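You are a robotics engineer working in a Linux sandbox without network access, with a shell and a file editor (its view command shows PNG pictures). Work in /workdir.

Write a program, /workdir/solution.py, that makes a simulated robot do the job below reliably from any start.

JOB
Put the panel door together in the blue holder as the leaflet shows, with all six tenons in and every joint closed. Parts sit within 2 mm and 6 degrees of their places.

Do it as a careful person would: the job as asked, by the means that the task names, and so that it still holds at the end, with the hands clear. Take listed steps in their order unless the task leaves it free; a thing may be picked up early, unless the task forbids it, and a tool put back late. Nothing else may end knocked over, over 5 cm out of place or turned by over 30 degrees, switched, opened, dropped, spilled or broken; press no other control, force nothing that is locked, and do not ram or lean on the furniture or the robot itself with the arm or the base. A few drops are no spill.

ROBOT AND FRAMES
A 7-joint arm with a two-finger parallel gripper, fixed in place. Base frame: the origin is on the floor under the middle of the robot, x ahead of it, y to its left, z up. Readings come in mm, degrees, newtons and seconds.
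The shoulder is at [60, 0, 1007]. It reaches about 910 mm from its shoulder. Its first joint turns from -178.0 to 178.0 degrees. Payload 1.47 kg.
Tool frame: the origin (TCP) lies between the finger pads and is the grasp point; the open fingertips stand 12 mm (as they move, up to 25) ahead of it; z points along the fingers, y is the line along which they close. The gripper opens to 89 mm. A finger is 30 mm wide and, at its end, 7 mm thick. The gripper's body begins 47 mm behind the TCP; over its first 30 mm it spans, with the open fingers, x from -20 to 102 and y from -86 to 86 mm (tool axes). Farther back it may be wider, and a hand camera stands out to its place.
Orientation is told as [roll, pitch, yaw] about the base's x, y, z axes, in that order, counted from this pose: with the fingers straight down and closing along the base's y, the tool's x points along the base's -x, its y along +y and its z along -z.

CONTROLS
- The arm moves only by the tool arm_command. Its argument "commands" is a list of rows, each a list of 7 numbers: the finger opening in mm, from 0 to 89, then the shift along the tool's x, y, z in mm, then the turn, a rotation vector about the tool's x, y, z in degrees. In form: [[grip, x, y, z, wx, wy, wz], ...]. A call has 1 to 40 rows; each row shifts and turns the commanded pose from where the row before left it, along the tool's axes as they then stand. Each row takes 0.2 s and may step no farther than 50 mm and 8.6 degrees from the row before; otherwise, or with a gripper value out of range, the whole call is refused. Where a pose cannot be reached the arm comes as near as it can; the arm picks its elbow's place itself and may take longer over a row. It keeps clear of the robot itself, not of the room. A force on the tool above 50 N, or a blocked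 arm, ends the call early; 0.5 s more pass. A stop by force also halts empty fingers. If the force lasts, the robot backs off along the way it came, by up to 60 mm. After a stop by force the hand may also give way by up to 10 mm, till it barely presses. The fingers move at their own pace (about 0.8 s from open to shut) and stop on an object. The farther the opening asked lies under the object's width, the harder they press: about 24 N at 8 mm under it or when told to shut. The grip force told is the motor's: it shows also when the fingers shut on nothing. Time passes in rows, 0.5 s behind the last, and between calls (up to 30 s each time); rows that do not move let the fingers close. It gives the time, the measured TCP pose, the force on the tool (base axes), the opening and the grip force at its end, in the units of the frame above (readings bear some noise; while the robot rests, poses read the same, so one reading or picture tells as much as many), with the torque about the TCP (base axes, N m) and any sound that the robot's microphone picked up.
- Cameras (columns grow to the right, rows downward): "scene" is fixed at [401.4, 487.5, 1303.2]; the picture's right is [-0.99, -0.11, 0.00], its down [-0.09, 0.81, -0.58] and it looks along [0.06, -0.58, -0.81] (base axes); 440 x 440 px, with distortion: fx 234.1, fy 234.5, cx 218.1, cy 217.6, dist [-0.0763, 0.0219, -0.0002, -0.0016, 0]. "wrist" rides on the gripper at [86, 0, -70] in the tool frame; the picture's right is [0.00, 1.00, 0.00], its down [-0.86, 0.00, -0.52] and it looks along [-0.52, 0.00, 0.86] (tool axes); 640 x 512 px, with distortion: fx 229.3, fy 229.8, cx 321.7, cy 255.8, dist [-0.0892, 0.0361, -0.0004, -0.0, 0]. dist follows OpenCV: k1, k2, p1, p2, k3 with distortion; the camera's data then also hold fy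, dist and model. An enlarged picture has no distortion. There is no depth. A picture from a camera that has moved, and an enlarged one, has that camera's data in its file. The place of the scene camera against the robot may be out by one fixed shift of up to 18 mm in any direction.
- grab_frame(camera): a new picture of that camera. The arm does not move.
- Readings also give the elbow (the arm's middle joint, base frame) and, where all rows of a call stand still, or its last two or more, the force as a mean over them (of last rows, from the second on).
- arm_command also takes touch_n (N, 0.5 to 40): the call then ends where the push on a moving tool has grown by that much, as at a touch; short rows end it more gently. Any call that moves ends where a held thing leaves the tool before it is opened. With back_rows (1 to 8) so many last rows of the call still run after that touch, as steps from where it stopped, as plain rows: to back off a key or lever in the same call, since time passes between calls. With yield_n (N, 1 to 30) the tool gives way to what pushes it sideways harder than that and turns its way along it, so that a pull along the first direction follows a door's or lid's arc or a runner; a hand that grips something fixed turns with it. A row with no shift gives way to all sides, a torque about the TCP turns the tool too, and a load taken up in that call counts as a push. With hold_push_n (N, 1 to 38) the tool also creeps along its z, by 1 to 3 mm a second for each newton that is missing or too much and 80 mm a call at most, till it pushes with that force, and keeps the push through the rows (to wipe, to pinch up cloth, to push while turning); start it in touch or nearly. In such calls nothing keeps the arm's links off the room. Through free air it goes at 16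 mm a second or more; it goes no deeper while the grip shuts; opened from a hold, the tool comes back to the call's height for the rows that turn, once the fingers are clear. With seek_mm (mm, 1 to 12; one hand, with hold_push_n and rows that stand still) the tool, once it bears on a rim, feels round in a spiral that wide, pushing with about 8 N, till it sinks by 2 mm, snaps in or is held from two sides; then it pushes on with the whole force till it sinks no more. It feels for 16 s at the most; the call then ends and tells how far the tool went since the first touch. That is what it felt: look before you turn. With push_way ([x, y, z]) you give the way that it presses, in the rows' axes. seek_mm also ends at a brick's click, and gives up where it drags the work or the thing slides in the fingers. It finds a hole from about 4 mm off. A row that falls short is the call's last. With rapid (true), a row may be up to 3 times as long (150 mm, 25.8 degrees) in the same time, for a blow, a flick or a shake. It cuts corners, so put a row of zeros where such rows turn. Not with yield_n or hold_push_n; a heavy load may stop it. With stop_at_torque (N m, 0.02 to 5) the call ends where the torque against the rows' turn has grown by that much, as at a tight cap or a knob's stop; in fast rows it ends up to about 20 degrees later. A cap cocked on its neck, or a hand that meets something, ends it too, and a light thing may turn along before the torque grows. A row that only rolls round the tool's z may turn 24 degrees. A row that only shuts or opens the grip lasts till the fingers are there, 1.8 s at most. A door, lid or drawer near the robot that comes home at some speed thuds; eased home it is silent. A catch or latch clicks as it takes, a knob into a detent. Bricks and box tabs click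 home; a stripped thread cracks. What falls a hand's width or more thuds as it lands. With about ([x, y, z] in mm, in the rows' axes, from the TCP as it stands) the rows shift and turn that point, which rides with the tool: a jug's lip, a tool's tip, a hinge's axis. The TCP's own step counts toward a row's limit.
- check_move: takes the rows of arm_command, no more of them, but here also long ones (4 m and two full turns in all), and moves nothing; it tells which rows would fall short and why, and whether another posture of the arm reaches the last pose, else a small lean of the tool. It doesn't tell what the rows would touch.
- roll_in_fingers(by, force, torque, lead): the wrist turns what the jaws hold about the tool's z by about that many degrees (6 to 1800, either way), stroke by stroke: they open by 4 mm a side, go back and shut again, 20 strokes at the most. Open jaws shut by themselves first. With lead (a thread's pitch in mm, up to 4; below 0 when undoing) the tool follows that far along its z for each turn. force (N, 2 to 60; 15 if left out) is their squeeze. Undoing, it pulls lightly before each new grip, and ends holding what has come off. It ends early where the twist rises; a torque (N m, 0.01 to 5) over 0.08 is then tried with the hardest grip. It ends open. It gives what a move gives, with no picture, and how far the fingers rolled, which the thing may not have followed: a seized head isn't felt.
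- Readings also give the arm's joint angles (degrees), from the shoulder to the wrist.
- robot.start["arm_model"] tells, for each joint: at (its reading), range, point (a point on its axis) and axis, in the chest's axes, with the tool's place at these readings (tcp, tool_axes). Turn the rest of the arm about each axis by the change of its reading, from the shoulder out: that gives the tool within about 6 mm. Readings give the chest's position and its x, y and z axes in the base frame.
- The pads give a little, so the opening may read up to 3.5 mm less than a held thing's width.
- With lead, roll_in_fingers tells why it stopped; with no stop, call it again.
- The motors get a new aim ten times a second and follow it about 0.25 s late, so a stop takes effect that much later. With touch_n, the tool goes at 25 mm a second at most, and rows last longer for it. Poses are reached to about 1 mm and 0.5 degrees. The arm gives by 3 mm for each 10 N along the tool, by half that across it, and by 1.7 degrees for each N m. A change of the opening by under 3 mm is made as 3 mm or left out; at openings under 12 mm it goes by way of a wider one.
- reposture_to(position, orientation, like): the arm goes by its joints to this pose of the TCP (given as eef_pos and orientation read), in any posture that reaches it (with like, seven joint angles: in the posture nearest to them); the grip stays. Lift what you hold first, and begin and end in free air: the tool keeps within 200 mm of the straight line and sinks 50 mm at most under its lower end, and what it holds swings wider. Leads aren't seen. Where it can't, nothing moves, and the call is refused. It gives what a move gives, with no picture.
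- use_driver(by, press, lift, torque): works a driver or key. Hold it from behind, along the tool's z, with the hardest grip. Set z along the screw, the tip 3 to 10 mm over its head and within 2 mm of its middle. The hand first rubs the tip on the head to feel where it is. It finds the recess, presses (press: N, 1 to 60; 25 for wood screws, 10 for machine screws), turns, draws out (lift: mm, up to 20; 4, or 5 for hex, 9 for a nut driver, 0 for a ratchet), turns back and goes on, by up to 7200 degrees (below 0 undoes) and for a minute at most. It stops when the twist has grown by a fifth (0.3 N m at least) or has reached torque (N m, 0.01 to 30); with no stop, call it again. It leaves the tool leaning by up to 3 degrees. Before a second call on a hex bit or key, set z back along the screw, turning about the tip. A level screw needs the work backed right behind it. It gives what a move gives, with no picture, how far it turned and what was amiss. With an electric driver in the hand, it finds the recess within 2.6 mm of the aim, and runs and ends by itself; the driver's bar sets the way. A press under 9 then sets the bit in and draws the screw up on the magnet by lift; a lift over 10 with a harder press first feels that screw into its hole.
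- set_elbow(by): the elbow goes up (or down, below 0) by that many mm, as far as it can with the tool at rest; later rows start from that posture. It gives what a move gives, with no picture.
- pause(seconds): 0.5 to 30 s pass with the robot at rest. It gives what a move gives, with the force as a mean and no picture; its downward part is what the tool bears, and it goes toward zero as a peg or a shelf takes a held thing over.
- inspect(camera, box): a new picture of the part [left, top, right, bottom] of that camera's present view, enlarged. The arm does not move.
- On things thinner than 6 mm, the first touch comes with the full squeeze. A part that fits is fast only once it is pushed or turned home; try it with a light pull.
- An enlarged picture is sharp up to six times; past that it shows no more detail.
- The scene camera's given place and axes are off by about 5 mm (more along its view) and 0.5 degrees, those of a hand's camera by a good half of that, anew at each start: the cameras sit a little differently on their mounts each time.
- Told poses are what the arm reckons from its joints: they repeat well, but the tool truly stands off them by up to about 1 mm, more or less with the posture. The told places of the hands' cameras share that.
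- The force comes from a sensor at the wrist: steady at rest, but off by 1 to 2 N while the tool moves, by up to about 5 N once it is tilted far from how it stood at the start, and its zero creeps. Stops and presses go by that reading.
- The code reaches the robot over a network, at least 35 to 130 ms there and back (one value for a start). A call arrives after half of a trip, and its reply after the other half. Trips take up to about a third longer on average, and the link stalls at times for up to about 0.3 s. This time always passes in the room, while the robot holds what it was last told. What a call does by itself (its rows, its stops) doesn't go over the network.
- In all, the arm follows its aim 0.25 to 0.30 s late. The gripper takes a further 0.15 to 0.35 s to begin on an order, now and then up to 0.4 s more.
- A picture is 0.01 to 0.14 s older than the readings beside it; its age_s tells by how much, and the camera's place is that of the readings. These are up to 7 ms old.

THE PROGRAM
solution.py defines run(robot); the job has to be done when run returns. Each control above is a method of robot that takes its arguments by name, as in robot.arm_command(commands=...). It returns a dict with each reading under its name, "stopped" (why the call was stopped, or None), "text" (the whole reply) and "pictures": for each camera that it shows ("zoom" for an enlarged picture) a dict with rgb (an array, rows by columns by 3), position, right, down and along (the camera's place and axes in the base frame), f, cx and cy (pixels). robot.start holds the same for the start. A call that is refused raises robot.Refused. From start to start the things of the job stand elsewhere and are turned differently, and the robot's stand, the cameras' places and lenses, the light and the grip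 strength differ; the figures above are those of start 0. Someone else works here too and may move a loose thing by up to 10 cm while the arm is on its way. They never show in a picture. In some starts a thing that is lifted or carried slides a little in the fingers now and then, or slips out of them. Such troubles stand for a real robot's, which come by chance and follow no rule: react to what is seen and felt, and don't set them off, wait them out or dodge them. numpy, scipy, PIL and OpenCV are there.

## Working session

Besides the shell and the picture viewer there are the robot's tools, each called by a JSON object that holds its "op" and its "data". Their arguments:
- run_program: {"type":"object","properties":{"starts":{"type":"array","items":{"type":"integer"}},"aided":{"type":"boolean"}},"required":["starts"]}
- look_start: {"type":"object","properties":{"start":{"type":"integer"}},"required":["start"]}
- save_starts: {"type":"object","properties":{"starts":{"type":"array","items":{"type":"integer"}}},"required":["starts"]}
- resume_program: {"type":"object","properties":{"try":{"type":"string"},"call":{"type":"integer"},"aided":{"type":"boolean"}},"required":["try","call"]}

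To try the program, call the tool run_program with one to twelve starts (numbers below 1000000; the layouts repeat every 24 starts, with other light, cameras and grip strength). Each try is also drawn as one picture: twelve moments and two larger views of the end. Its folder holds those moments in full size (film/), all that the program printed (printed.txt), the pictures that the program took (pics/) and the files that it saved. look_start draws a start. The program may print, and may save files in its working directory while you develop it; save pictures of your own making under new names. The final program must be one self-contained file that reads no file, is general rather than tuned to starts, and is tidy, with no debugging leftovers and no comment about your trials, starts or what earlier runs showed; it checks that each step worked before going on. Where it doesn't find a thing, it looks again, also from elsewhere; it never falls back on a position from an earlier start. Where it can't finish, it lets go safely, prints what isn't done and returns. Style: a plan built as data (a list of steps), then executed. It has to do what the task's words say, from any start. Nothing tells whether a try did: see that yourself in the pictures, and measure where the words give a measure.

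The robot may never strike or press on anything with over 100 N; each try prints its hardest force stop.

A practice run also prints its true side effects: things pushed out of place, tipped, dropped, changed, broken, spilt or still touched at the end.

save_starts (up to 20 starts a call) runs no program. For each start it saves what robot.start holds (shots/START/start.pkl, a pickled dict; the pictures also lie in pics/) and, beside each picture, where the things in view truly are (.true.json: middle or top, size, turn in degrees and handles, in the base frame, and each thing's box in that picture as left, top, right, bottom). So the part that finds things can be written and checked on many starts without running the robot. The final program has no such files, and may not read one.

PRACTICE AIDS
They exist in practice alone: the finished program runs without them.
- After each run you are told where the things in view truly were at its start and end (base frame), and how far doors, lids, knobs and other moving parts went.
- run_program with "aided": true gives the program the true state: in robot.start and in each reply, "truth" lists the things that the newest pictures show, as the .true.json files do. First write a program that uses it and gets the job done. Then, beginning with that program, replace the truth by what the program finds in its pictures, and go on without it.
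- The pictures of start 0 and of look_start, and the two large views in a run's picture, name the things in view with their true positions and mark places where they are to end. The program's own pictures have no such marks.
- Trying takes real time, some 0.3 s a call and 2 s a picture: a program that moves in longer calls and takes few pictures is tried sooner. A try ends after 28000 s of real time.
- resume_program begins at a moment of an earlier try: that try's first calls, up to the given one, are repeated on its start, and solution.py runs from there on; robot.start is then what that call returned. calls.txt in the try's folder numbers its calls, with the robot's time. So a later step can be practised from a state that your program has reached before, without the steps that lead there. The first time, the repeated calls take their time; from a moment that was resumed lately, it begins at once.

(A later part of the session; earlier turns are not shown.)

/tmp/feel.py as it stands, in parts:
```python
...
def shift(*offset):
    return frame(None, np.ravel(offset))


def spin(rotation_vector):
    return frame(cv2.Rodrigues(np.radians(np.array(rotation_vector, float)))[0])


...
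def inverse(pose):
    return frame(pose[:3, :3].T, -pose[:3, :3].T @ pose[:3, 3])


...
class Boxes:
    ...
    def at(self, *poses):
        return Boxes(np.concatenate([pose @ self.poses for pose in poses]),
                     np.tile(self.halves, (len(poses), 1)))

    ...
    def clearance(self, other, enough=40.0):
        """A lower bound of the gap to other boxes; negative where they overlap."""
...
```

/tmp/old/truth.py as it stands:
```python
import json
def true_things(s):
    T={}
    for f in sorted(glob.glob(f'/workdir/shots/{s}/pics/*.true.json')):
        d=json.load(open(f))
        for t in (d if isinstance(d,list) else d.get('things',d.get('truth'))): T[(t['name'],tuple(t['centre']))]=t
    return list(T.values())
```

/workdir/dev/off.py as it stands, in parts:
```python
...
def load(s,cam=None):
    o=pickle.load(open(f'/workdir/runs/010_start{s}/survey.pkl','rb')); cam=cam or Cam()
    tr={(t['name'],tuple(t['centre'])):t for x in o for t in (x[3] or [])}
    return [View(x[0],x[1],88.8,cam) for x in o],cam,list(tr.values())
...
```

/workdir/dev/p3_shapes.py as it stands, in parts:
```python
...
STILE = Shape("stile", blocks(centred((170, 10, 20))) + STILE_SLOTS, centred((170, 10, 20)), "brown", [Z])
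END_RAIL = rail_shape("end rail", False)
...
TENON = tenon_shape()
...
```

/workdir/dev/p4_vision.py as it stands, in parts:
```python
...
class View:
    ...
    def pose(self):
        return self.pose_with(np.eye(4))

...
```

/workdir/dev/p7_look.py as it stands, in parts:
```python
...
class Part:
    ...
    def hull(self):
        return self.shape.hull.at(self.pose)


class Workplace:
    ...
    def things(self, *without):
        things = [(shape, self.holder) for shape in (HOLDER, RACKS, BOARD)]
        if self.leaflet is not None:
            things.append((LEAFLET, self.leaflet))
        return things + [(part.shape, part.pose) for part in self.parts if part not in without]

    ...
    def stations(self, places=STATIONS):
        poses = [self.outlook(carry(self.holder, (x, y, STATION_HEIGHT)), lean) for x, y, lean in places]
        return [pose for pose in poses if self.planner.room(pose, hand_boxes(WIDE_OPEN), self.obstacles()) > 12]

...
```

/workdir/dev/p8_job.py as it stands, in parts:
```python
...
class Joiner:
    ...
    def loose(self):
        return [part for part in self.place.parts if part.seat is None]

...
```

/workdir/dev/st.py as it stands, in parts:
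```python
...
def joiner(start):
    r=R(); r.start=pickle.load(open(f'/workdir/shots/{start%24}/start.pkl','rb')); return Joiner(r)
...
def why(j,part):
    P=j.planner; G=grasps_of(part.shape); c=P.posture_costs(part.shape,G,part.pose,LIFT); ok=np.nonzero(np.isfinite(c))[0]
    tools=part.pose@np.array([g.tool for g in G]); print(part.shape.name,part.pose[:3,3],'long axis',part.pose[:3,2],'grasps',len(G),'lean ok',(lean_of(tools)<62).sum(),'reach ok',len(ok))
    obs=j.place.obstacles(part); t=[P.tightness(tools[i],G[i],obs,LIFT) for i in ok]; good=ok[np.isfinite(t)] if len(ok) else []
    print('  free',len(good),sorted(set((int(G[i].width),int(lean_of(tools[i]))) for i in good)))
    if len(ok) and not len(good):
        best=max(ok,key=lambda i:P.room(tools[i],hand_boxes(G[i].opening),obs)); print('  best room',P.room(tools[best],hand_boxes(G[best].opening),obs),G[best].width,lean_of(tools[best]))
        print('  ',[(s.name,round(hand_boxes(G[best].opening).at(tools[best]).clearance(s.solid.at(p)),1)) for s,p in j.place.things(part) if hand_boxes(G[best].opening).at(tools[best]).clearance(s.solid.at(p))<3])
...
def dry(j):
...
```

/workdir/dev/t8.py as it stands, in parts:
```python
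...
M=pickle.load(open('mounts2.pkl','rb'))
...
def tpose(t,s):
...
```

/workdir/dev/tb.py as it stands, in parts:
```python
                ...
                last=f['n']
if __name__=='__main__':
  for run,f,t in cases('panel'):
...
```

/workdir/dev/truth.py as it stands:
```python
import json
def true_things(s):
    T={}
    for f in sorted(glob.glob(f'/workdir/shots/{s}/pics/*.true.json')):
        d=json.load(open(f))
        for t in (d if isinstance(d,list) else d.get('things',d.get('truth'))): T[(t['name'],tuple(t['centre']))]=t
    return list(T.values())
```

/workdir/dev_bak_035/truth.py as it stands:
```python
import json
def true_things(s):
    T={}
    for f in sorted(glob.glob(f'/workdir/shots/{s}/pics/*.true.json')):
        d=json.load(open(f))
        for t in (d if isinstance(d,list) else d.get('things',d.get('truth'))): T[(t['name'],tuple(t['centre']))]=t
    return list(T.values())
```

```bash
cd /workdir; cat dev/t8.py; cat dev/st.py; ls -d */ | head -30; ls tries 2>/dev/null | tail -3
```

```text
exec(open('/workdir/dev/off.py').read()); exec(open('truth.py').read())
M=pickle.load(open('mounts2.pkl','rb'))
class R:
    class Refused(Exception): pass
def tpose(t,s):
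    c=t['centre']; n=t['name']
    if 'stile' in n: return STILE,shift(c)@spin(Z*t['yaw'])@spin(X*t['tilt'])
    if 'tenon' in n: return TENON,shift(c)@spin(Z*t['yaw'])
    if 'panel' in n: return PANEL,shift(c)@spin(Z*t['yaw'])@spin(X*2.4)
    sh=END_RAIL if 'end' in n else MIDDLE_RAIL
    if t['tilt']<5: return sh,shift(c[0],c[1],t['foot_top_z'][0]+62.5)@spin(Z*t['yaw'])
    if c[2]==750: return sh,shift(c)@spin(Z*t['yaw'])@spin(X*90)
    return sh,shift(c)@spin(Z*t['yaw'])@spin(Y*t['tilt'])
def desc(j,part,tr):
    k=j.arm.kinematics; a=part.pose@tr.grasp.tool; b=tr.tool
    qa,qb=k.elbow_up(a),k.elbow_up(b)
    bad=''.join('!IK' for q,p in ((qa,a),(qb,b)) if distance(k.forward(q)[0],p)[0]>1)
    return '%s%s w%d l%d/%d t%d/%d c%.1f%s'%(part.shape.name[:3],tr.grasp.contact.round().astype(int)[::2],tr.grasp.width,lean_of(a)+.5,lean_of(b)+.5,k.twist(a),k.twist(b),tr.cost,bad)
for s in [int(a) for a in sys.argv[1:]] or range(24):
    r=R(); r.start=pickle.load(open(f'/workdir/shots/{s}/start.pkl','rb')); j=Joiner(r); W=j.place; T=true_things(s); t0=time.time()
    up=[t for t in T if 'stile' in t['name'] and t['tilt']>90][0]['centre']
    W.holder=shift(up[0]+170,up[1],759)@spin(Z*-90)
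    W.leaflet=M[s][2] if s in M else W.holder@shift(-40,150,-19)
    W.parts=[Part(*tpose(t,s)) for t in T if any(k in t['name'] for k in ('stile','tenon','panel','rail'))]
    log=[]; j.arm.aim=W.stations()[0]; j.arm.gap=j.arm.opening=30
    def go(p,load):
        W.load=load; path=W.route_to(p)
        if path is None: log.append('NOROUTE')
        j.arm.aim=p
    def move(part,tr,rise,seat):
        d=desc(j,part,tr)
        if tr.cost>1.2 or '!' in d or not seat: log.append(('' if seat else 'PARK ')+d)
        j.arm.gap=j.arm.opening=tr.grasp.opening
        t=part.pose@tr.grasp.tool; go(backed(t),Boxes()); W.parts.remove(part); j.arm.aim=raised(t,LIFT); j.arm.gap=tr.grasp.width; j.arm.opening=0
        go(W.planner.within_reach(raised(tr.tool,rise)),part.shape.hull.at(inverse(tr.grasp.tool))); j.arm.aim=backed(tr.tool); W.parts.append(Part(part.shape,raised(tr.goal,-seat.drop if seat else 0),seat))
    j.fit_part=lambda part,tr,seat:move(part,tr,seat.depth+HOVER-seat.drop,seat)
    j.park=lambda part,tr:move(part,tr,LIFT,None)
    try:
        for it in range(20):
            seats=next(filter(None,map(j.open_seats,PLAN)),None)
            if not seats: break
            j.advance(seats)
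        else: log.append('LOOP')
    except Setback as e: log.append('FAIL '+str(e))
    print(s,'%.0fs'%(time.time()-t0),' | '.join(log),flush=True)
from off import *
class R:
    class Refused(Exception): pass
SH={s.name:s for s in KIT}; SEATS=[q for st in PLAN for q in st.seats]
def joiner(start):
    r=R(); r.start=pickle.load(open(f'/workdir/shots/{start%24}/start.pkl','rb')); return Joiner(r)
def restore(run,n=None):
    S=pickle.load(open(f'/workdir/runs/{run}/states.pkl','rb')); s=S[-1] if n is None else [s for s in S if s['n']>=n][0]
    j=joiner(int(run.split('start')[1])); W=j.place; W.holder,W.leaflet=s['holder'],s['leaflet']; j.arm.aim=s['aim']
    W.parts=[Part(SH[n],p,None if i is None else SEATS[i]) for n,p,i in s['parts']]; return j
def why(j,part):
    P=j.planner; G=grasps_of(part.shape); c=P.posture_costs(part.shape,G,part.pose,LIFT); ok=np.nonzero(np.isfinite(c))[0]
    tools=part.pose@np.array([g.tool for g in G]); print(part.shape.name,part.pose[:3,3],'long axis',part.pose[:3,2],'grasps',len(G),'lean ok',(lean_of(tools)<62).sum(),'reach ok',len(ok))
    obs=j.place.obstacles(part); t=[P.tightness(tools[i],G[i],obs,LIFT) for i in ok]; good=ok[np.isfinite(t)] if len(ok) else []
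    print('  free',len(good),sorted(set((int(G[i].width),int(lean_of(tools[i]))) for i in good)))
    if len(ok) and not len(good):
        best=max(ok,key=lambda i:P.room(tools[i],hand_boxes(G[i].opening),obs)); print('  best room',P.room(tools[best],hand_boxes(G[best].opening),obs),G[best].width,lean_of(tools[best]))
        print('  ',[(s.name,round(hand_boxes(G[best].opening).at(tools[best]).clearance(s.solid.at(p)),1)) for s,p in j.place.things(part) if hand_boxes(G[best].opening).at(tools[best]).clearance(s.solid.at(p))<3])
def view_at(j,run,call,opening=89):
    fn=pic_files(run)[call]; d=json.load(open(fn[:-4]+'.json')); d['rgb']=cv2.imread(fn)[:,:,::-1].copy(); d['call']=call
    F=first_meta(run); told=frame(np.c_[d['right'],d['down'],d['along']],d['position'])
    if d['rgb'].shape[:2]==(512,640) and 'dist' in d: tool=told@F
    else:
        m=[v for f in run_fits(run) for v in f['views'] if v[0].get('call')==call]; return run_view(run,*m[0],j.camera)
    return View(d,tool,opening,j.camera)
@cache
def first_meta(run):
    m,tool,_=run_fits(run)[0]['views'][0]; return inverse(frame(np.c_[m['right'],m['down'],m['along']],m['position']))@tool
def wide_calls(run,a,b): return [int(l.split()[0]) for l in open(f'/workdir/runs/{run}/calls.txt') if 'grab_frame' in l and a<=int(l.split()[0])<=b]
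_restore=restore
def restore(run,n=None):
    S=pickle.load(open(f'/workdir/runs/{run}/states.pkl','rb')); s=S[-1] if n is None else [s for s in S if s['n']>=n][0]
    j=_restore(run,n); j.camera.mount=s['mount']; j.camera.board_tint=s['tint']; return j
def crop(v,p,r=30,scale=4):
    u=v.project(np.array([p],float))[0].round().astype(int); im=np.pad(v.rgb,((r,r),(r,r),(0,0)))
    u=np.clip(u,0,np.array(v.rgb.shape[1::-1])-1); c=im[u[1]:u[1]+2*r,u[0]:u[0]+2*r]
    return cv2.resize((255*(c[:,:,::-1]/255.)**0.7).astype(np.uint8),None,fx=scale,fy=scale,interpolation=cv2.INTER_CUBIC)
def dry(j):
    j.fit_part=lambda p,t,s: print('  FIT',p.shape.name,t.grasp.width,lean_of(p.pose@t.grasp.tool).round(),lean_of(t.tool).round(),t.grasp.contact,'%.1f'%t.cost)
    j.park=lambda p,t: print('  PARK',p.shape.name,t.grasp.width,lean_of(p.pose@t.grasp.tool).round(),lean_of(t.tool).round(),t.goal[:3,3],t.goal[2,:3],'%.1f'%t.cost)
    j.scoop_up=lambda p,c,g: print('  SCOOP',c.grasp.contact,'open %.1f lean %.0f'%(c.opening,lean_of(p.pose@c.path[0])),(p.pose@c.path[1])[:3,3],(p.pose@c.path[1])[:3,2],g[:3,3])
    j.push=lambda p,u: print('  DRAG' if u.on_top else '  PUSH',p.shape.name,lean_of(u.tool).round(),u.way,carry(u.tool,Z*24.5))
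    t0=time.time()
    try: j.advance(j.next_seats())
    except Setback as e:
        if 'dragged' not in str(e): print('  ',e,'%.0fs'%(time.time()-t0))
__pycache__/
dev/
dev_bak_014/
dev_bak_017/
dev_bak_019/
dev_bak_028/
dev_bak_029/
dev_bak_031/
dev_bak_035/
dev_bak_045/
pics/
runs/
shots/
start0/
```

```bash
cd /workdir; cat dev/p7_look.py
```

```text
# ---------------------------------------------------------------- looking

KIT = {STILE: 2, MIDDLE_RAIL: 1, END_RAIL: 2, PANEL: 2, TENON: 6}
RAILS = (END_RAIL, MIDDLE_RAIL)
# Places over the table for wide views: x and y in the holder's frame, and the tool's outward lean.
STATIONS = [(300, -170, 15), (140, -100, 22), (-40, -110, 28), (-230, -70, 35), (-400, -130, 30), (-260, -250, 15)]
MORE_STATIONS = [(-330, 20, 20), (-130, 60, 10), (90, 60, 10), (330, 30, 20), (170, -270, 0), (-60, -270, 0)]
STATION_HEIGHT = 300.0
# The empty hand passes over the tallest loose part, since that may have been moved.
TRAVEL_HEIGHT = 160.0


class Camera:
    """The wrist camera, with what has been learnt about its mount and its colours."""

    def __init__(self, arm):
        self.arm, self.mount, self.board_tint = arm, np.eye(4), (-0.05, -0.1)
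        self.first = self.view(arm.robot.start["pictures"]["wrist"])

    def view(self, picture):
        return View(picture, self.arm.tool, self.arm.gap + 1, self)

    def wide(self):
        return self.view(self.arm.robot.grab_frame(camera="wrist")["pictures"]["wrist"])

    def zoom(self, points):
        """An enlarged view of as many of the points as the camera has before it."""
        size = np.array(self.first.rgb.shape[1::-1])
        pixels = np.clip(self.first.project(carry(self.first.tool @ inverse(self.arm.tool), points)), 0, size)
        half = size / 2 * np.clip(((np.ptp(pixels, axis=0) + 16) / size).max(), 1 / 6, 1)
        middle = np.clip((pixels.min(0) + pixels.max(0)) / 2, half, size - half)
        box = np.r_[middle - half, middle + half].round().astype(int).tolist()
        return self.view(self.arm.robot.inspect(camera="wrist", box=box)["pictures"]["zoom"])

    def calibrate(self, holder, views):
        """Finds the mount from the fixtures and the open fingers; returns the holder's pose, or None."""
        fit = fit_edges(FIXTURES, holder, views, (3, 3, 5, 0.2, 0.1, 0.4, 3, 3, 5, 0.3, 0.3, 0.3))
        self.mount = fit.mount @ self.mount
        fingers = self.zoom(carry(self.arm.tool, FINGERS.edges.reshape(-1, 3)))
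        fingers.hand = Boxes()
        for spread in (2.5, 0.5):
            pads = fit_edges(FINGERS, fingers.tool, [fingers], [spread] * 3 + [0.01] * 3)
            held = 0.01 if pads.support > 0.85 else spread
            if pads.support > 0.85:
                self.mount = inverse(pads.pose) @ fingers.tool @ self.mount
            fit = fit_edges(FIXTURES, levelled(fit.pose), views,
                            [spread] * 3 + [0.1, 0.05, 0.3] + [held] * 3 + [0.3] * 3)
            self.mount = fit.mount @ self.mount
        if fit.support < 0.6:
            self.mount = np.eye(4)
            return None
        bare = carry(fit.pose, [(x, y, BOARD_TOP) for x in range(-200, 200, 10) for y in (-60, 60, 85)])
        self.board_tint = np.median(np.concatenate(
            [tints(sample(view.smoothed, view.project(bare)))[view.sees(bare, Boxes())] for view in views]), axis=0)
        return levelled(fit.pose)


def levelled(pose, limit=1.5):
    """The pose with one axis set truly upright, if it nearly is."""
    axis = pose[:3, np.argmax(np.abs(pose[2, :3]))]
    axis = axis * np.sign(axis[2])
    tilt = angle_between(axis, Z)
    turn = spin(unit(np.cross(axis, Z)) * tilt * (tilt < limit))
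    return frame((turn @ pose)[:3, :3], pose[:3, 3])


def leeway(shape, length, lengthwise=1):
    """The spread of a pose that moves the shape's corners by about that length, or more along its long sides."""
    return np.r_[length * np.where(shape.half > 50, lengthwise, 1),
                 np.degrees(0.7 * length / np.sqrt((shape.half ** 2).sum() - shape.half ** 2))]


def around(point, size):
    return point + CORNERS * size


@dataclass(eq=False)
class Part:
    shape: Shape
    pose: np.ndarray
    seat: object = None

    @property
    def hull(self):
        return self.shape.hull.at(self.pose)


class Workplace:
    """What is known about the things on the table, and the ways to learn it."""

    def __init__(self, arm):
        self.arm, self.camera, self.planner = arm, Camera(arm), Planner(arm.kinematics)
        self.holder = self.leaflet = None
        self.parts = []
        self.load = Boxes()
        self.bumps = 0

    def things(self, *without):
        things = [(shape, self.holder) for shape in (HOLDER, RACKS, BOARD)]
        if self.leaflet is not None:
            things.append((LEAFLET, self.leaflet))
        return things + [(part.shape, part.pose) for part in self.parts if part not in without]

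    def screens(self, *without):
        return sum((shape.solid.at(pose) for shape, pose in self.things(*without)), Boxes())

    def obstacles(self, *without):
        solids = [(shape.hull if shape in KIT else shape.solid).at(pose) for shape, pose in self.things(*without)]
        return sum(solids, FURNITURE.at(self.holder))

    def route_to(self, pose):
        carried = hand_boxes(self.arm.gap) + self.load
        if self.arm.opening > self.arm.gap + 3 or not len(self.load.poses):
            carried = carried + finger_boxes(self.arm.opening)
        far = np.linalg.norm((pose - self.arm.aim)[:2, 3]) > 100 and not len(self.load.poses)
        return self.planner.route(self.arm.aim, pose, carried, self.obstacles(),
                                  self.holder[2, 3] + TRAVEL_HEIGHT * far + 60 * self.bumps)

    def travel(self, pose):
        """Goes to a pose by a free way; by way of a place high over the table if the arm is in a corner.

        After a bump into something unknown the hand goes higher and feels its way, until stock has been taken.
        """
        guard = {"touch_n": 12} if self.bumps else {}
        for again in (False, True):
            if again or self.arm.is_wound_up():
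                self.rise()
            path = self.route_to(pose)
            if path and self.arm.follow(path + [pose], **guard):
                self.arm.resync()
                return self.arm.keep_elbow_up()
            if path and self.arm.stopped:
                self.bumps += "held thing" not in self.arm.stopped
                raise Setback(f"the arm was stopped on its way ({self.arm.stopped})")
        raise Setback("there is no free way for the hand")

    def outlook(self, place, lean):
        """The tool over a place, leaning away from the robot, with its camera on the far side."""
        bearing = self.arm.kinematics.bearing(place)
        return self.planner.within_reach(tool_pose(place, bearing + 180, carry(spin(Z * bearing), -Y * lean)[:2]))

    def stations(self, places=STATIONS):
        poses = [self.outlook(carry(self.holder, (x, y, STATION_HEIGHT)), lean) for x, y, lean in places]
        return [pose for pose in poses if self.planner.room(pose, hand_boxes(WIDE_OPEN), self.obstacles()) > 12]

    def wide_views(self, places=STATIONS):
        self.arm.opening = WIDE_OPEN
        stations, views = self.stations(places), []
        if stations and distance(self.arm.aim, stations[-1])[0] < distance(self.arm.aim, stations[0])[0]:
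            stations.reverse()
        for station in stations:
            self.travel(station)
            views.append(self.camera.wide())
        return views

    def close_views(self, points):
        """Enlarged views of the points, from the two nearest stations that have them in sight."""
        def remoteness(station):
            local = carry(self.camera.first.tool @ inverse(station), points)
            eye = carry(station, CAMERA_PLACE)
            hidden = ~self.camera.first.sees(local, Boxes()) | self.screens().hide(points, eye)
            return np.linalg.norm(points.mean(0) - eye) + 500 * hidden.mean()

        views = []
        for station in sorted(self.stations(STATIONS + MORE_STATIONS), key=remoteness)[:2]:
            self.travel(station)
            views.append(self.camera.zoom(points))
        return views

    def look_at(self, point, tool, size, height=110):
        """An enlarged view round a point, as near as is safe, with the tool turned as given or else upright."""
        for way, extra in itertools.product((tool, tool_pose(point, yaw_of(tool))), range(0, 240, 20)):
            pose = self.planner.within_reach(shift(point - carry(way, (0.4 * extra, 0, height + extra))) @ way)
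            if self.planner.room(pose, hand_boxes(self.arm.opening), self.obstacles()) > 15:
                self.travel(pose)
                return self.camera.zoom(around(point, size))
        raise Setback("there is no room for a close look")

    def rise(self, radius=415, bearing=8):
        """Lifts the hand over everything, then takes it by the joints to a place over the table."""
        place = self.arm.kinematics.shoulder + carry(spin(Z * bearing), (radius, 0, 85))
        if self.holder is not None:
            swing = np.linalg.norm(self.load.corners(), axis=1).max(initial=0)
            place[2] = max(place[2], self.obstacles().corners()[:, 2].max() + swing + 85)
        top = self.planner.within_reach(raised(self.arm.aim, max(0, place[2] - self.arm.aim[2, 3])))
        self.arm.move(top, touch_n=15)
        if self.arm.stopped or self.arm.tool[2, 3] < place[2] - 40:
            raise Setback("the hand cannot be lifted")
        self.arm.reposture(self.outlook(place, 15))

    def find_fixtures(self):
        """Finds the holder and calibrates the camera on it; returns the wide views taken for that."""
        for radius, bearing in itertools.product((415, 330, 520), (8, 35, -20, 65, -50)):
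            self.rise(radius, bearing)
            self.holder = find_holder(self.camera.wide())
            if self.holder is not None:
                views = self.wide_views()
                self.holder = self.camera.calibrate(self.holder, views)
                if self.holder is not None:
                    return views
        raise Setback("the holder was not found")

    def missing(self, *shapes):
        return sum(KIT[shape] for shape in shapes) - sum(part.shape in shapes for part in self.parts)

    def is_gone(self, part, views):
        """Whether the views show the part's place without its colour and without its edges."""
        fill = Evidence(views, part.shape, self.things(part)).fill(part.shape, part.pose)
        if fill is None or part.shape is TENON:
            return (fill or 0) < -0.4
        # A fitted part that is partly hidden, or pushed askew by another, still shows its edges.
        return fill < 0.1 and not (part.seat and any(
            fit_edges(part.shape, part.pose, views, leeway(part.shape, play), self.screens(part)).support > least
            for play, least in ((1, 0.5), (4, 0.58))))

    def forget_moved(self, parts, views):
        """Forgets those of the parts that the views show to be gone; tells whether there were any."""
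        gone = [part for part in parts if self.is_gone(part, views)]
        self.parts = [part for part in self.parts if part not in gone]
        return bool(gone)

    def check_places(self):
        """Raises a setback if a part in sight has left its place."""
        wide = [self.camera.wide()]
        for part in self.parts:
            if self.is_gone(part, wide) and self.is_gone(part, [self.camera.zoom(part.hull.corners())]):
                self.parts.remove(part)
                raise Setback(f"the {part.shape.name} has been moved")

    def take_stock(self, likely):
        """Brings the list of parts up to date. Places where a shape is likely to be are looked at first."""
        views = self.find_fixtures() if self.holder is None else self.wide_views()
        self.leaflet = next((pose for pose in (find_leaflet(views, self.holder), self.leaflet)
                             if pose is not None), None)
        # A fitted tenon may be hidden by a part that has fallen onto it, so it is judged last.
        tenons = [part for part in self.parts if part.seat and part.shape is TENON]
        self.forget_moved([part for part in self.parts if part not in tenons], views)
        for shape, poses in [(TENON, TENON_SOCKETS), (PANEL, PANEL_SLOTS), *likely]:
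            self.look_for(shape, [self.holder @ pose for pose in poses])
        self.search_table(views, only_sure=True)
        if self.missing(*KIT):
            self.search_table(views + self.wide_views(MORE_STATIONS), only_sure=False)
        self.forget_moved(tenons, views)
        self.bumps = 0

    def look_for(self, shape, poses):
        """Adds the parts that close views show at these poses."""
        def vacant(pose):
            return self.missing(shape) and all(distance(part.pose, pose)[0] > 12 for part in self.parts)

        poses = list(filter(vacant, poses))
        views = poses and self.close_views(carry(shift(Z * 3), shape.hull.at(*poses).corners()))
        # A panel may lean either way in its slot.
        tilts = [shift(Z * -55) @ spin(X * tilt) @ shift(Z * 55) for tilt in ((0, 4, -4) if shape is PANEL else (0,))]
        for pose in poses:
            fit = max((fit_edges(shape, pose @ tilt, views, leeway(shape, 1.2, 4), self.screens()) for tilt in tilts),
                      key=lambda fit: fit.merit)
            if fit.sure and fit.support > 0.68 and fit.points > 40 and vacant(fit.pose):
                self.parts.append(Part(shape, levelled(fit.pose)))

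    def search_table(self, views, only_sure):
        """Adds the missing parts that the wide views show anywhere on the table."""
        found = []
        for shapes in ((STILE,), RAILS, (PANEL,), (TENON,)):
            while self.missing(*shapes) and (part := self.find(shapes[0], views, only_sure)):
                found.append(part)
                self.parts.append(part)
        for part in found:
            if part.shape.colour == "brown":
                self.find_again(part, views)
        for part in found:
            if part.shape is STILE:
                self.tell_mortises(part)
        second_grooves = {part: self.tell_grooves(part) for part in found if part.shape is END_RAIL}
        if second_grooves and self.missing(MIDDLE_RAIL):
            likeliest = max(second_grooves, key=second_grooves.get)
            if second_grooves[likeliest] > 0.6 or self.missing(END_RAIL) < 0:
                likeliest.shape = MIDDLE_RAIL

    def lattice(self, shape):
        """Points all over the table, fine enough to find a shape by, and their spacing."""
        step = max(3.0, 0.7 * shape.half.min())
        top = TABLE_TOP + step + min(130, 2 * shape.half.max() + 25)
        points = np.mgrid[-460:520:step, -280:330:step, TABLE_TOP + 2:top:step].reshape(3, -1).T
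        return carry(self.holder, points), step

    def find(self, shape, views, only_sure):
        """A part of that shape that is not known yet, or None. Pale ones are confirmed from near by."""
        points, step = self.lattice(shape)
        evidence, doubtful = Evidence(views, shape, self.things()), []
        for blob in evidence.blobs(points, step, 8 * shape.half.prod())[:8]:
            fit, best_views = self.search(shape, evidence, blob), views
            if fit and fit.support > 0.5 and shape.colour == "pale":
                middle, size = fit.pose[:3, 3], shape.half.max() + 10
                best_views = self.close_views(around(middle, size))
                close = Evidence(best_views, shape, self.things())
                seeds = close.hull(points[np.linalg.norm(points - middle, axis=1) < size])
                fit = self.search(shape, close, seeds, fit.pose)
            if fit and fit.support > 0.6:
                part = Part(shape, fit.pose)
                fit = self.refit(part, best_views, shape.plain)
                if fit.sure:
                    return part
                doubtful.append((fit.merit, part))
        return None if only_sure or not doubtful else max(doubtful, key=lambda pair: pair[0])[1]

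    def find_again(self, part, views):
        """Improves a poor fit, which may have taken in a neighbour that is known by now."""
        shape, points = part.shape, self.lattice(part.shape)[0]
        if fit_edges(shape.plain, part.pose, views, leeway(shape, 0.4), self.screens(part)).merit < 1.1:
            evidence = Evidence(views, shape, self.things(part))
            seeds = evidence.hull(points[part.hull.grown(30).contain(points)])
            rolled = [part.pose @ spin((shape.half > 50) * turn) for turn in range(0, 180, 20)]
            if fit := self.search(shape, evidence, seeds, *rolled):
                part.pose = fit.pose
                self.refit(part, views, shape.plain)

    def search(self, shape, evidence, seeds, *guesses):
        """The best fit of the shape to its colour about these points or at the guessed poses, or None."""
        fits = [fit_edges(shape.plain, pose, evidence.views, leeway(shape, 2, 3), evidence.solid)
                for pose in [*guesses, *evidence.search(shape, seeds, self.holder[2, 3] + TABLE_TOP)]]
        table = OVER_THE_TABLE.grown(30).at(self.holder)
        # The better its edges show, the less of its colour a part needs.
        fits = [fit for fit in fits if table.contain(fit.pose[None, :3, 3])[0] and (evidence.fill(shape, fit.pose) or 0)
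                > (0.1 if shape is TENON else 0.45 - max(0, fit.merit - 1))]
        return max(fits, key=lambda fit: fit.support * evidence.cover(shape, fit.pose[None])[0][0], default=None)

    def slot_votes(self, part, slots, turn):
        """Takes one close view of a part's slotted face after another.

        After each it yields, for the part's pose and for that pose turned, how many points
        of the slots have been in sight, and what share of them showed: a half, while there are none.
        """
        def slant(station):
            return -abs(unit(carry(station, CAMERA_PLACE) - part.pose[:3, 3]) @ part.pose[:3, 2])

        shape, screens, votes = part.shape, self.screens(part), np.zeros((2, 2))
        for station in sorted(self.stations(), key=slant):
            self.travel(station)
            views = [self.camera.zoom(carry(part.pose, CORNERS * np.minimum(shape.half, 65)))]
            pose = fit_edges(shape.plain, part.pose, views, leeway(shape, 1.5), screens).pose
            votes += [edge_votes(shape, slots, side, views, screens) for side in (pose, pose @ turn)]
            yield votes[:, 0], (votes[:, 1] + 1) / (votes[:, 0] + 2)

    def tell_mortises(self, stile):
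        """Turns a stile's pose so that its mortises are where the views show them."""
        lead, turn = 0, spin(X * 180)
        for seen, shares in self.slot_votes(stile, STILE_SLOTS, turn):
            lead = (seen * (shares - 0.5)) @ (1, -1)
            if abs(lead) > 20 + 0.15 * seen.sum():
                break
        if lead < 0:
            stile.pose = stile.pose @ turn

    def tell_grooves(self, rail):
        """Turns a rail's pose so that it has a groove where an end rail has; returns how clearly a second shows."""
        shares, turn = np.zeros(2), spin(Z * 180)
        for count, (seen, shares) in enumerate(self.slot_votes(rail, RAIL_GROOVE, turn)):
            if count and seen.min() >= 10 and np.abs(shares - 0.45).min() > 0.2 and shares.max() > 0.45:
                break
        if shares[1] > shares[0]:
            rail.pose = rail.pose @ turn
        return shares.min()

    def refit(self, part, views, shape):
        """Fits a loose part anew. One that rests on a known top is level, and its height is known."""
        def bottom(pose):
            return shape.hull.at(pose).corners()[:, 2].min() - self.holder[2, 3]

        screens = self.screens(part)
        spread = leeway(shape, 1.2, 4)
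        free = fit_edges(shape, part.pose, views, spread, screens)
        part.pose, pose = free.pose, levelled(free.pose, 4)
        upright = np.abs(pose[2, :3]) > 0.9999
        x, y, _ = carry(inverse(self.holder), pose[:3, 3])
        floor = min((level for level in LEVELS if level <= BOARD_TOP or FIXTURES.solid.contain([(x, y, level - 1)])[0]),
                    key=lambda level: abs(level - bottom(pose)))
        if upright.any() and abs(floor - bottom(pose)) < 4.4:
            spread = np.r_[np.where(upright, 0.25, 0.8), np.where(upright, spread[3:], 0.05)]
            if shape is PANEL:
                spread[3] = 1.5
            resting = fit_edges(shape, raised(pose, floor - bottom(pose)), views, spread, screens)
            if resting.support > free.support - 0.1:
                part.pose = raised(resting.pose, max(0, floor - bottom(resting.pose)))
        return free

    def examine(self, part, tool, contact):
        """Measures a part closely, ending with the hand before it. Tool and contact are in the part's frame."""
        shape, tool = part.shape, part.pose @ tool
        long = shape is STILE and abs(part.pose[2, 0]) < 0.5
        spots = carry(part.pose, [X * 150, X * -150] if long else [contact])
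        size = min(shape.half.max() + 6, 45)
        views = [self.look_at(spot, tool, size, 90) for spot in self.nearest_first(spots)]
        self.check_places()
        self.travel(backed(tool))
        views.append(self.camera.zoom(around(carry(part.pose, contact), size)))
        whole = self.refit(part, views, shape)
        if shape is END_RAIL:
            turned = fit_edges(shape, part.pose @ spin(Z * 180), views, leeway(shape, 0.4), self.screens(part))
            if turned.support > max(whole.support + 0.15, 0.75):
                part.pose = turned.pose
                raise Setback("the end rail has its groove on the other side")
        fits = [fit_edges(shape, part.pose, [view], leeway(shape, 0.4), self.screens(part)) for view in views]
        if whole.weakest < 0.3 or fits[-1].points < 20 or any(fit.support < 0.65 for fit in fits if fit.points >= 20):
            self.parts.remove(part)
            raise Setback(f"the {shape.name} is not where it was")

    def measure_mouth(self, mouth, tool, height):
        """Looks at one place where a part is to enter; returns how it stands off the drawing, or None."""
        hosts = [part for part in self.parts if part.seat and part.hull.grown(10).contain([mouth])[0]]
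        host = assembly([(part.shape, part.seat.pose) for part in hosts] or [(HOLDER, np.eye(4))])
        view = self.look_at(mouth, tool, (28, 28, 10), height)
        fit = fit_edges(host, self.holder, [view], (1.4, 1.2, 0.25, 0.15, 0.2, 0.5),
                        self.screens(*hosts).grown(-0.3), frame(self.holder[:3, :3], mouth))
        if fit.support > 0.55 and fit.weakest > 0.3:
            return fit.pose @ inverse(self.holder)
        self.check_places()
        return None

    def measure_seat(self, seat, tool):
        """Looks at what is to take a part; returns how it stands off the drawing."""
        mouths = np.array(self.nearest_first(carry(self.holder, seat.mouths)))
        # Seen from as far as the held part's end will be, errors of the camera's mount cancel out.
        height = np.linalg.norm(raised(tool, seat.depth + 14)[:3, 3] - mouths.mean(0))
        offsets = [offset for mouth in mouths if (offset := self.measure_mouth(mouth, tool, height)) is not None]
        if len(offsets) < 2:
            return next(iter(offsets), np.eye(4))
        seen = np.array([carry(offset, mouth) for offset, mouth in zip(offsets, mouths)])
        yaw = heading(seen[1] - seen[0]) - heading(mouths[1] - mouths[0])
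        return shift(seen.mean(0)) @ spin(Z * yaw) @ shift(-mouths.mean(0))

    def nearest_first(self, points):
        return sorted(points, key=lambda point: np.linalg.norm(point - self.arm.aim[:3, 3]))
```

```bash
cd /workdir/runs; ls | tail -14; d=$(ls -d 045*start1023); cat $d/printed.txt | head -60; wc -l $d/calls.txt; tail -150 $d/calls.txt | cut -c1-260 | grep -v inspect | grep -v grab_frame | tail -60
```

```text
043_start6
044_start6
045_start1020
045_start1021
045_start1022
045_start1023
045_start1024
045_start1025
045_start1026
045_start1027
045_start1028
045_start1029
045_start1030
045_start1031
Setback: the arm was stopped on its way (stopped in row 10: the held thing left the tool; the commanded pose is now the measured one).
Setback: the tenon slipped out of the fingers.
Setback: the arm was stopped on its way (stopped in row 15: the held thing left the tool; the commanded pose is now the measured one).
Setback: the tenon slipped out of the fingers.
Setback: the tenon was missed.
Setback: the tenon was missed.
Setback: the tenon was missed.
Setback: the tenon was missed.
Setback: the tenon was missed.
Setback: the tenon was missed.
Setback: the tenon was missed.
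Setback: the tenon was missed.
Setback: the tenon was missed.
Not done: three tenons into the rails.
Not done: upper stile onto the tenons.
Not done: closing the joints.
754 045_start1023/calls.txt
648 1371.3 s arm_command
650 1373.9 s arm_command
652 1376.4 s arm_command
654 1390.0 s arm_command
656 1393.0 s arm_command
658 1397.5 s arm_command
660 1400.0 s arm_command
662 1408.4 s arm_command
664 1411.3 s arm_command
666 1423.9 s arm_command
669 1428.0 s arm_command
671 1429.5 s arm_command
672 1432.1 s arm_command
673 1434.0 s arm_command
674 1435.7 s arm_command
675 1437.1 s arm_command
676 1441.1 s arm_command
678 1443.8 s arm_command
680 1446.5 s arm_command
682 1449.5 s arm_command
684 1452.1 s arm_command
686 1454.6 s arm_command
688 1469.2 s arm_command
690 1472.1 s arm_command
692 1476.7 s arm_command
694 1479.2 s arm_command
696 1493.6 s arm_command
698 1496.5 s arm_command
700 1502.4 s arm_command
702 1514.1 s arm_command
705 1517.7 s arm_command
707 1519.3 s arm_command
708 1522.0 s arm_command
709 1523.8 s arm_command
710 1525.5 s arm_command
711 1527.0 s arm_command
712 1531.0 s arm_command
714 1533.7 s arm_command
716 1536.5 s arm_command
718 1539.5 s arm_command
720 1542.0 s arm_command
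722 1544.5 s arm_command
724 1558.1 s arm_command
726 1561.0 s arm_command
728 1565.5 s arm_command
730 1568.0 s arm_command
732 1577.8 s arm_command
734 1580.4 s arm_command
736 1586.8 s arm_command
738 1589.3 s arm_command
740 1606.3 s arm_command
742 1609.2 s arm_command
744 1624.5 s arm_command
747 1628.8 s arm_command
749 1630.6 s arm_command
750 1633.2 s arm_command
751 1635.1 s arm_command
752 1636.8 s arm_command
753 1638.3 s arm_command
754 1640.6 s arm_command
```

```bash
cd /workdir/runs; d=$(ls -d 045*start1022); cat $d/printed.txt | head -60; ls $d; cd ../dev; grep -n "LEAFLET" p*.py | head -20; grep -n "^RACKS" -A14 p*.py; grep -n "^HOLDER" -A12 p*.py; grep -n "^BOARD" -A3 p*.py
```

```text
Setback: the arm was stopped on its way (stopped in row 7: the held thing left the tool; the commanded pose is now the measured one).
Setback: the end rail slipped out of the fingers.
Setback: no end rail can be taken as it lies.
Setback: no end rail can be taken as it lies.
Setback: no end rail can be taken as it lies.
Setback: no end rail can be taken as it lies.
Setback: no end rail can be taken as it lies.
Setback: no end rail can be taken as it lies.
Setback: no end rail can be taken as it lies.
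Not done: three rails onto the tenons, grooves inward.
Not done: two panels down the grooves.
Not done: three tenons into the rails.
Not done: upper stile onto the tenons.
Not done: closing the joints.
calls.txt
film
film.png
pics
printed.txt
solution.py
p3_shapes.py:106:    solid = Boxes.spanning((-210, 210, 0, 300, -4, 0)).at(LEAFLET_FACE) + Boxes.spanning((-210, 210, 1, 193, 0, 4))
p3_shapes.py:107:    return Shape("leaflet", carry(LEAFLET_FACE, print_marks), solid)
p3_shapes.py:117:LEAFLET_FACE = shift(0, 0, 5.7) @ spin(X * 60)
p3_shapes.py:118:LEAFLET_MARK = carry(LEAFLET_FACE, (100, 45, 0))
p3_shapes.py:126:LEAFLET = leaflet_shape()
p5_find.py:53:        for middle, yaw, length, width in blue_patches(view, table + LEAFLET_MARK[2]):
p5_find.py:56:                fit = Fit(shift(middle) @ spin(Z * yaw) @ shift(-LEAFLET_MARK))
p5_find.py:58:                    fit = fit_edges(LEAFLET, fit.pose, views, spread)
p7_look.py:101:            things.append((LEAFLET, self.leaflet))
p3_shapes.py:127:RACKS = Shape("racks", blocks(RACK_SPANS), RACK_SPANS, "pale")
p3_shapes.py-128-BOARD = Shape("parts board", blocks([BOARD_SPAN]), [BOARD_SPAN])
p3_shapes.py-129-FINGERS = Shape("open fingers", [
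p3_shapes.py-130-    edge for side in (1, -1) for edge in np.array([
p3_shapes.py-131-        ((15.65, 51.87, -6), (15.65, 51.87, 6)), ((15.49, 47.3, 10.35), (15.49, 50.7, 10.35)),
p3_shapes.py-132-        ((-8, 44.4, 10.49), (10, 44.4, 10.49)), ((-14.13, 44.4, -21), (-14.13, 44.4, 5))]) * (1, side, 1)], [])
p3_shapes.py-133-
p3_shapes.py-134-
p3_shapes.py-135-def assembly(things):
p3_shapes.py-136-    """One shape out of several, each given with its pose."""
p3_shapes.py-137-    solid = sum((shape.solid.at(pose) for shape, pose in things), Boxes())
p3_shapes.py-138-    edges = np.concatenate([carry(pose, shape.edges) for shape, pose in things])
p3_shapes.py-139-    return Shape("assembly", edges, solid)
p3_shapes.py-140-
p3_shapes.py-141-
p3_shapes.py:125:HOLDER = holder_shape()
p3_shapes.py-126-LEAFLET = leaflet_shape()
p3_shapes.py-127-RACKS = Shape("racks", blocks(RACK_SPANS), RACK_SPANS, "pale")
p3_shapes.py-128-BOARD = Shape("parts board", blocks([BOARD_SPAN]), [BOARD_SPAN])
p3_shapes.py-129-FINGERS = Shape("open fingers", [
p3_shapes.py-130-    edge for side in (1, -1) for edge in np.array([
p3_shapes.py-131-        ((15.65, 51.87, -6), (15.65, 51.87, 6)), ((15.49, 47.3, 10.35), (15.49, 50.7, 10.35)),
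p3_shapes.py-132-        ((-8, 44.4, 10.49), (10, 44.4, 10.49)), ((-14.13, 44.4, -21), (-14.13, 44.4, 5))]) * (1, side, 1)], [])
p3_shapes.py-133-
p3_shapes.py-134-
p3_shapes.py-135-def assembly(things):
p3_shapes.py-136-    """One shape out of several, each given with its pose."""
p3_shapes.py-137-    solid = sum((shape.solid.at(pose) for shape, pose in things), Boxes())
p3_shapes.py:59:BOARD_TOP, TABLE_TOP = -10.0, -19.0
p3_shapes.py-60-STILE_SLOTS = [edge for x0, x1, y in [(-160.2, -139.8, 4.2), (-137.7, -12.3, 3.5), (-10.2, 10.2, 4.2),
p3_shapes.py-61-                                      (12.3, 137.7, 3.5), (139.8, 160.2, 4.2)]
p3_shapes.py-62-               for edge in rim(oblong(x0, x1, -y, y), 20)]
--
p3_shapes.py:111:BOARD_SPAN = (-390, 390, -225, 105, TABLE_TOP, BOARD_TOP)
p3_shapes.py-112-RACK_SPANS = [(-332, -268, -86, 86, BOARD_TOP, 10), (-357, -213, -201, -114, BOARD_TOP, 2),
p3_shapes.py-113-              (250, 270, -150, 4, BOARD_TOP, 12), (330, 350, -150, 4, BOARD_TOP, 12)]
p3_shapes.py-114-LEVELS = sorted({TABLE_TOP, BOARD_TOP, 0.0, *(span[5] for span in RACK_SPANS)})
--
p3_shapes.py:128:BOARD = Shape("parts board", blocks([BOARD_SPAN]), [BOARD_SPAN])
p3_shapes.py-129-FINGERS = Shape("open fingers", [
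p3_shapes.py-130-    edge for side in (1, -1) for edge in np.array([
p3_shapes.py-131-        ((15.65, 51.87, -6), (15.65, 51.87, 6)), ((15.49, 47.3, 10.35), (15.49, 50.7, 10.35)),
```

```bash
cd /workdir/runs/045_start1023; ls pics | tail -12; ls film; python3 - <<'E'
import cv2,glob,json,numpy as np
fs=sorted(glob.glob('pics/*.png'))[-4:]
ims=[cv2.resize(cv2.imread(f),(640,512)) for f in fs]
print(fs)
for f in fs:
    d=json.load(open(f[:-4]+'.json')); print({k:d[k] for k in ('position','along','f')})
im=np.vstack([np.hstack(ims[:2]),np.hstack(ims[2:])])
cv2.imwrite('/tmp/m.png',(255*(im/255.)**0.8).astype(np.uint8))
E
```

```text
796_zoom.json
796_zoom.png
799_zoom.json
799_zoom.png
801_zoom.json
801_zoom.png
803_zoom.json
803_zoom.png
804_wrist.json
804_wrist.png
806_zoom.json
806_zoom.png
00_0s.png
01_41s.png
02_113s.png
03_185s.png
04_279s.png
05_386s.png
06_533s.png
07_746s.png
08_987s.png
09_1228s.png
10_1436s.png
11_1641s.png
['pics/801_zoom.png', 'pics/803_zoom.png', 'pics/804_wrist.png', 'pics/806_zoom.png']
{'position': [689.0, 124.2, 1144.1], 'along': [-0.3496, -0.0694, -0.9344], 'f': 1309.8}
{'position': [600.6, 152.1, 926.8], 'along': [0.0087, 0.5127, -0.8586], 'f': 1170.5}
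{'position': [600.6, 152.2, 926.9], 'along': [0.0087, 0.5127, -0.8585], 'f': 229.3}
{'position': [600.3, 138.2, 910.4], 'along': [0.0093, 0.5128, -0.8585], 'f': 1111.0}
```

View /tmp/m.png

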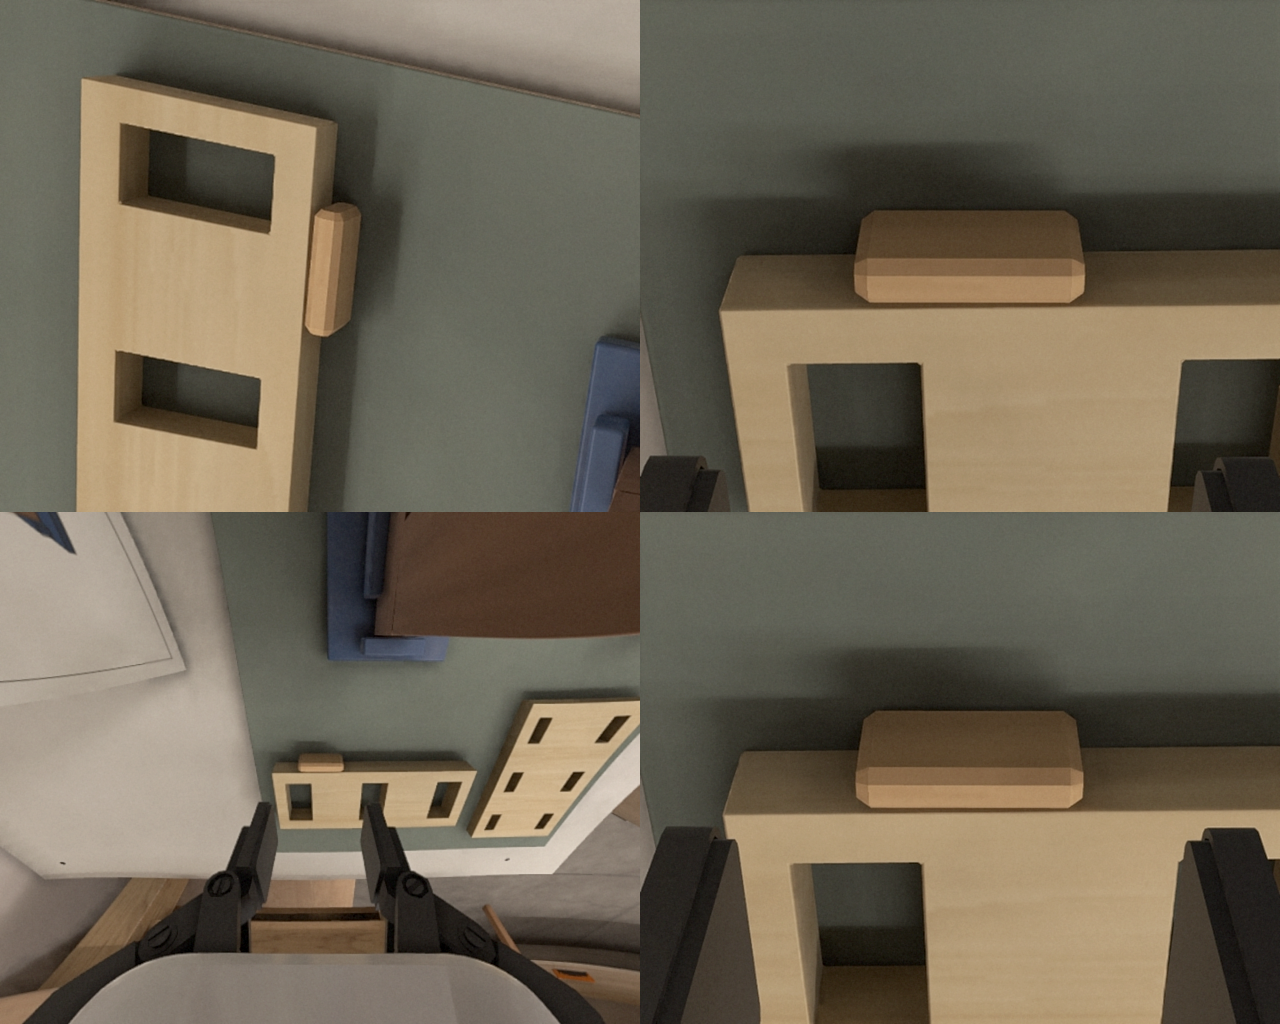

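```bash
cd /workdir/dev; export PYTHONPATH=.:$PYTHONPATH; cat > t45.py <<'E'
from st import *
exec(open('truth.py').read())
src=open('t8.py').read(); exec(src[src.index("M=pickle"):src.index("def desc")])
def state(s):
    j=joiner(s); W=j.place; T=true_things(s%24)
    up=[t for t in T if 'stile' in t['name'] and t['tilt']>90][0]['centre']
    W.holder=shift(up[0]+170,up[1],759)@spin(Z*-90)
    W.leaflet=M[s%24][2] if s%24 in M else W.holder@shift(-40,150,-19)
    W.parts=[Part(*tpose(t,s)) for t in T if any(k in t['name'] for k in ('stile','tenon','panel','rail'))]
    j.arm.aim=W.stations()[0]; j.arm.gap=j.arm.opening=30
    return j
def seat(j,i,pick=0):
    q=SEATS[i]; p=[p for p in j.loose() if p.shape is q.shape][pick]; p.pose,p.seat=j.place.holder@q.pose,q
def s1022():
    j=state(1022)
    st=[p for p in j.loose() if p.shape is STILE]; 
    seat(j,0,int(st[1].pose[2,2]>0))
    for i in (1,2,3,5,6): seat(j,i)
    p=[p for p in j.loose() if p.shape is END_RAIL][0]
    p.pose=shift(752,171,770)@spin(Z*-45)@spin(Y*90)
    return j,p
def s1023():
    j=state(1023)
    st=[p for p in j.loose() if p.shape is STILE]; 
    seat(j,0,int(st[1].pose[2,2]>0))
    for i in range(1,11): seat(j,i)
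    p=[p for p in j.loose() if p.shape is TENON][0]
    p.pose=shift(603,243.8,759)@spin(Y*90)
    return j,p
if __name__=='__main__':
    for f in (s1022,s1023):
        j,p=f(); print(j.place.holder[:3,3], 'leaflet',(inverse(j.place.holder)@j.place.leaflet).round(1)[:3], 'part in holder',(inverse(j.place.holder)@p.pose).round(2)[:3])
        print([(s.name,round(p.hull.clearance(s.solid.at(q)),1)) for s,q in j.place.things(p) if p.hull.clearance(s.solid.at(q))<20])
        why(j,p); dry(j)
E
timeout 200 python3 t45.py
```

```text
[655.  30. 759.] leaflet [[  1.   0.   0. -40.]
 [  0.   1.   0. 150.]
 [  0.   0.   1. -19.]] part in holder [[   0.     -0.71    0.71 -141.  ]
 [   0.      0.71    0.71   97.  ]
 [  -1.      0.      0.     11.  ]]
[('holder', np.float64(5.7)), ('parts board', np.float64(1.0)), ('leaflet', np.float64(3.7))]
end rail [752. 171. 770.] long axis [ 0.71 -0.71  0.  ] grasps 3212 lean ok 748 reach ok 374
  free 220 [(20, 0), (20, 14), (20, 30), (20, 44), (20, 45)]
  PARK end rail 20.0 45.0 45.0 [555.  -10.  811.5] [ 0.  0. -1.] 3.1
[555. -20. 759.] leaflet [[  1.   0.   0. -40.]
 [  0.   1.   0. 150.]
 [  0.   0.   1. -19.]] part in holder [[   0.    -1.     0.  -263.8]
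 [   0.     0.     1.    48. ]
 [  -1.     0.     0.     0. ]]
[('racks', np.float64(0.2)), ('parts board', np.float64(-0.0))]
tenon [603.  243.8 759. ] long axis [1. 0. 0.] grasps 5366 lean ok 1557 reach ok 284
  free 8 [(36, 0), (36, 14), (36, 29), (36, 30)]
  PARK tenon 36.0 0.0 0.0 [ 355. -260.  759.] [-1.  0. -0.] 5.7
```

```bash
cd /workdir/runs/045_start1022; python3 - <<'E'
import cv2,glob,json,numpy as np
fs=sorted(glob.glob('pics/*_zoom.png'))[-3:]+sorted(glob.glob('pics/*_wrist.png'))[-5:-4]
ims=[cv2.resize(cv2.imread(f),(640,512)) for f in fs]
print(fs)
im=np.vstack([np.hstack(ims[:2]),np.hstack(ims[2:])])
cv2.imwrite('/tmp/m.png',(255*(im/255.)**0.8).astype(np.uint8))
E
cd ..; grep -l "gap" */printed.txt | tail -3; grep -h "w36\|width 36\| 36 " */printed.txt | head
```

```text
['pics/408_zoom.png', 'pics/410_zoom.png', 'pics/412_zoom.png', 'pics/393_wrist.png']
007_start1/printed.txt
007_start7/printed.txt
008_start12/printed.txt
```

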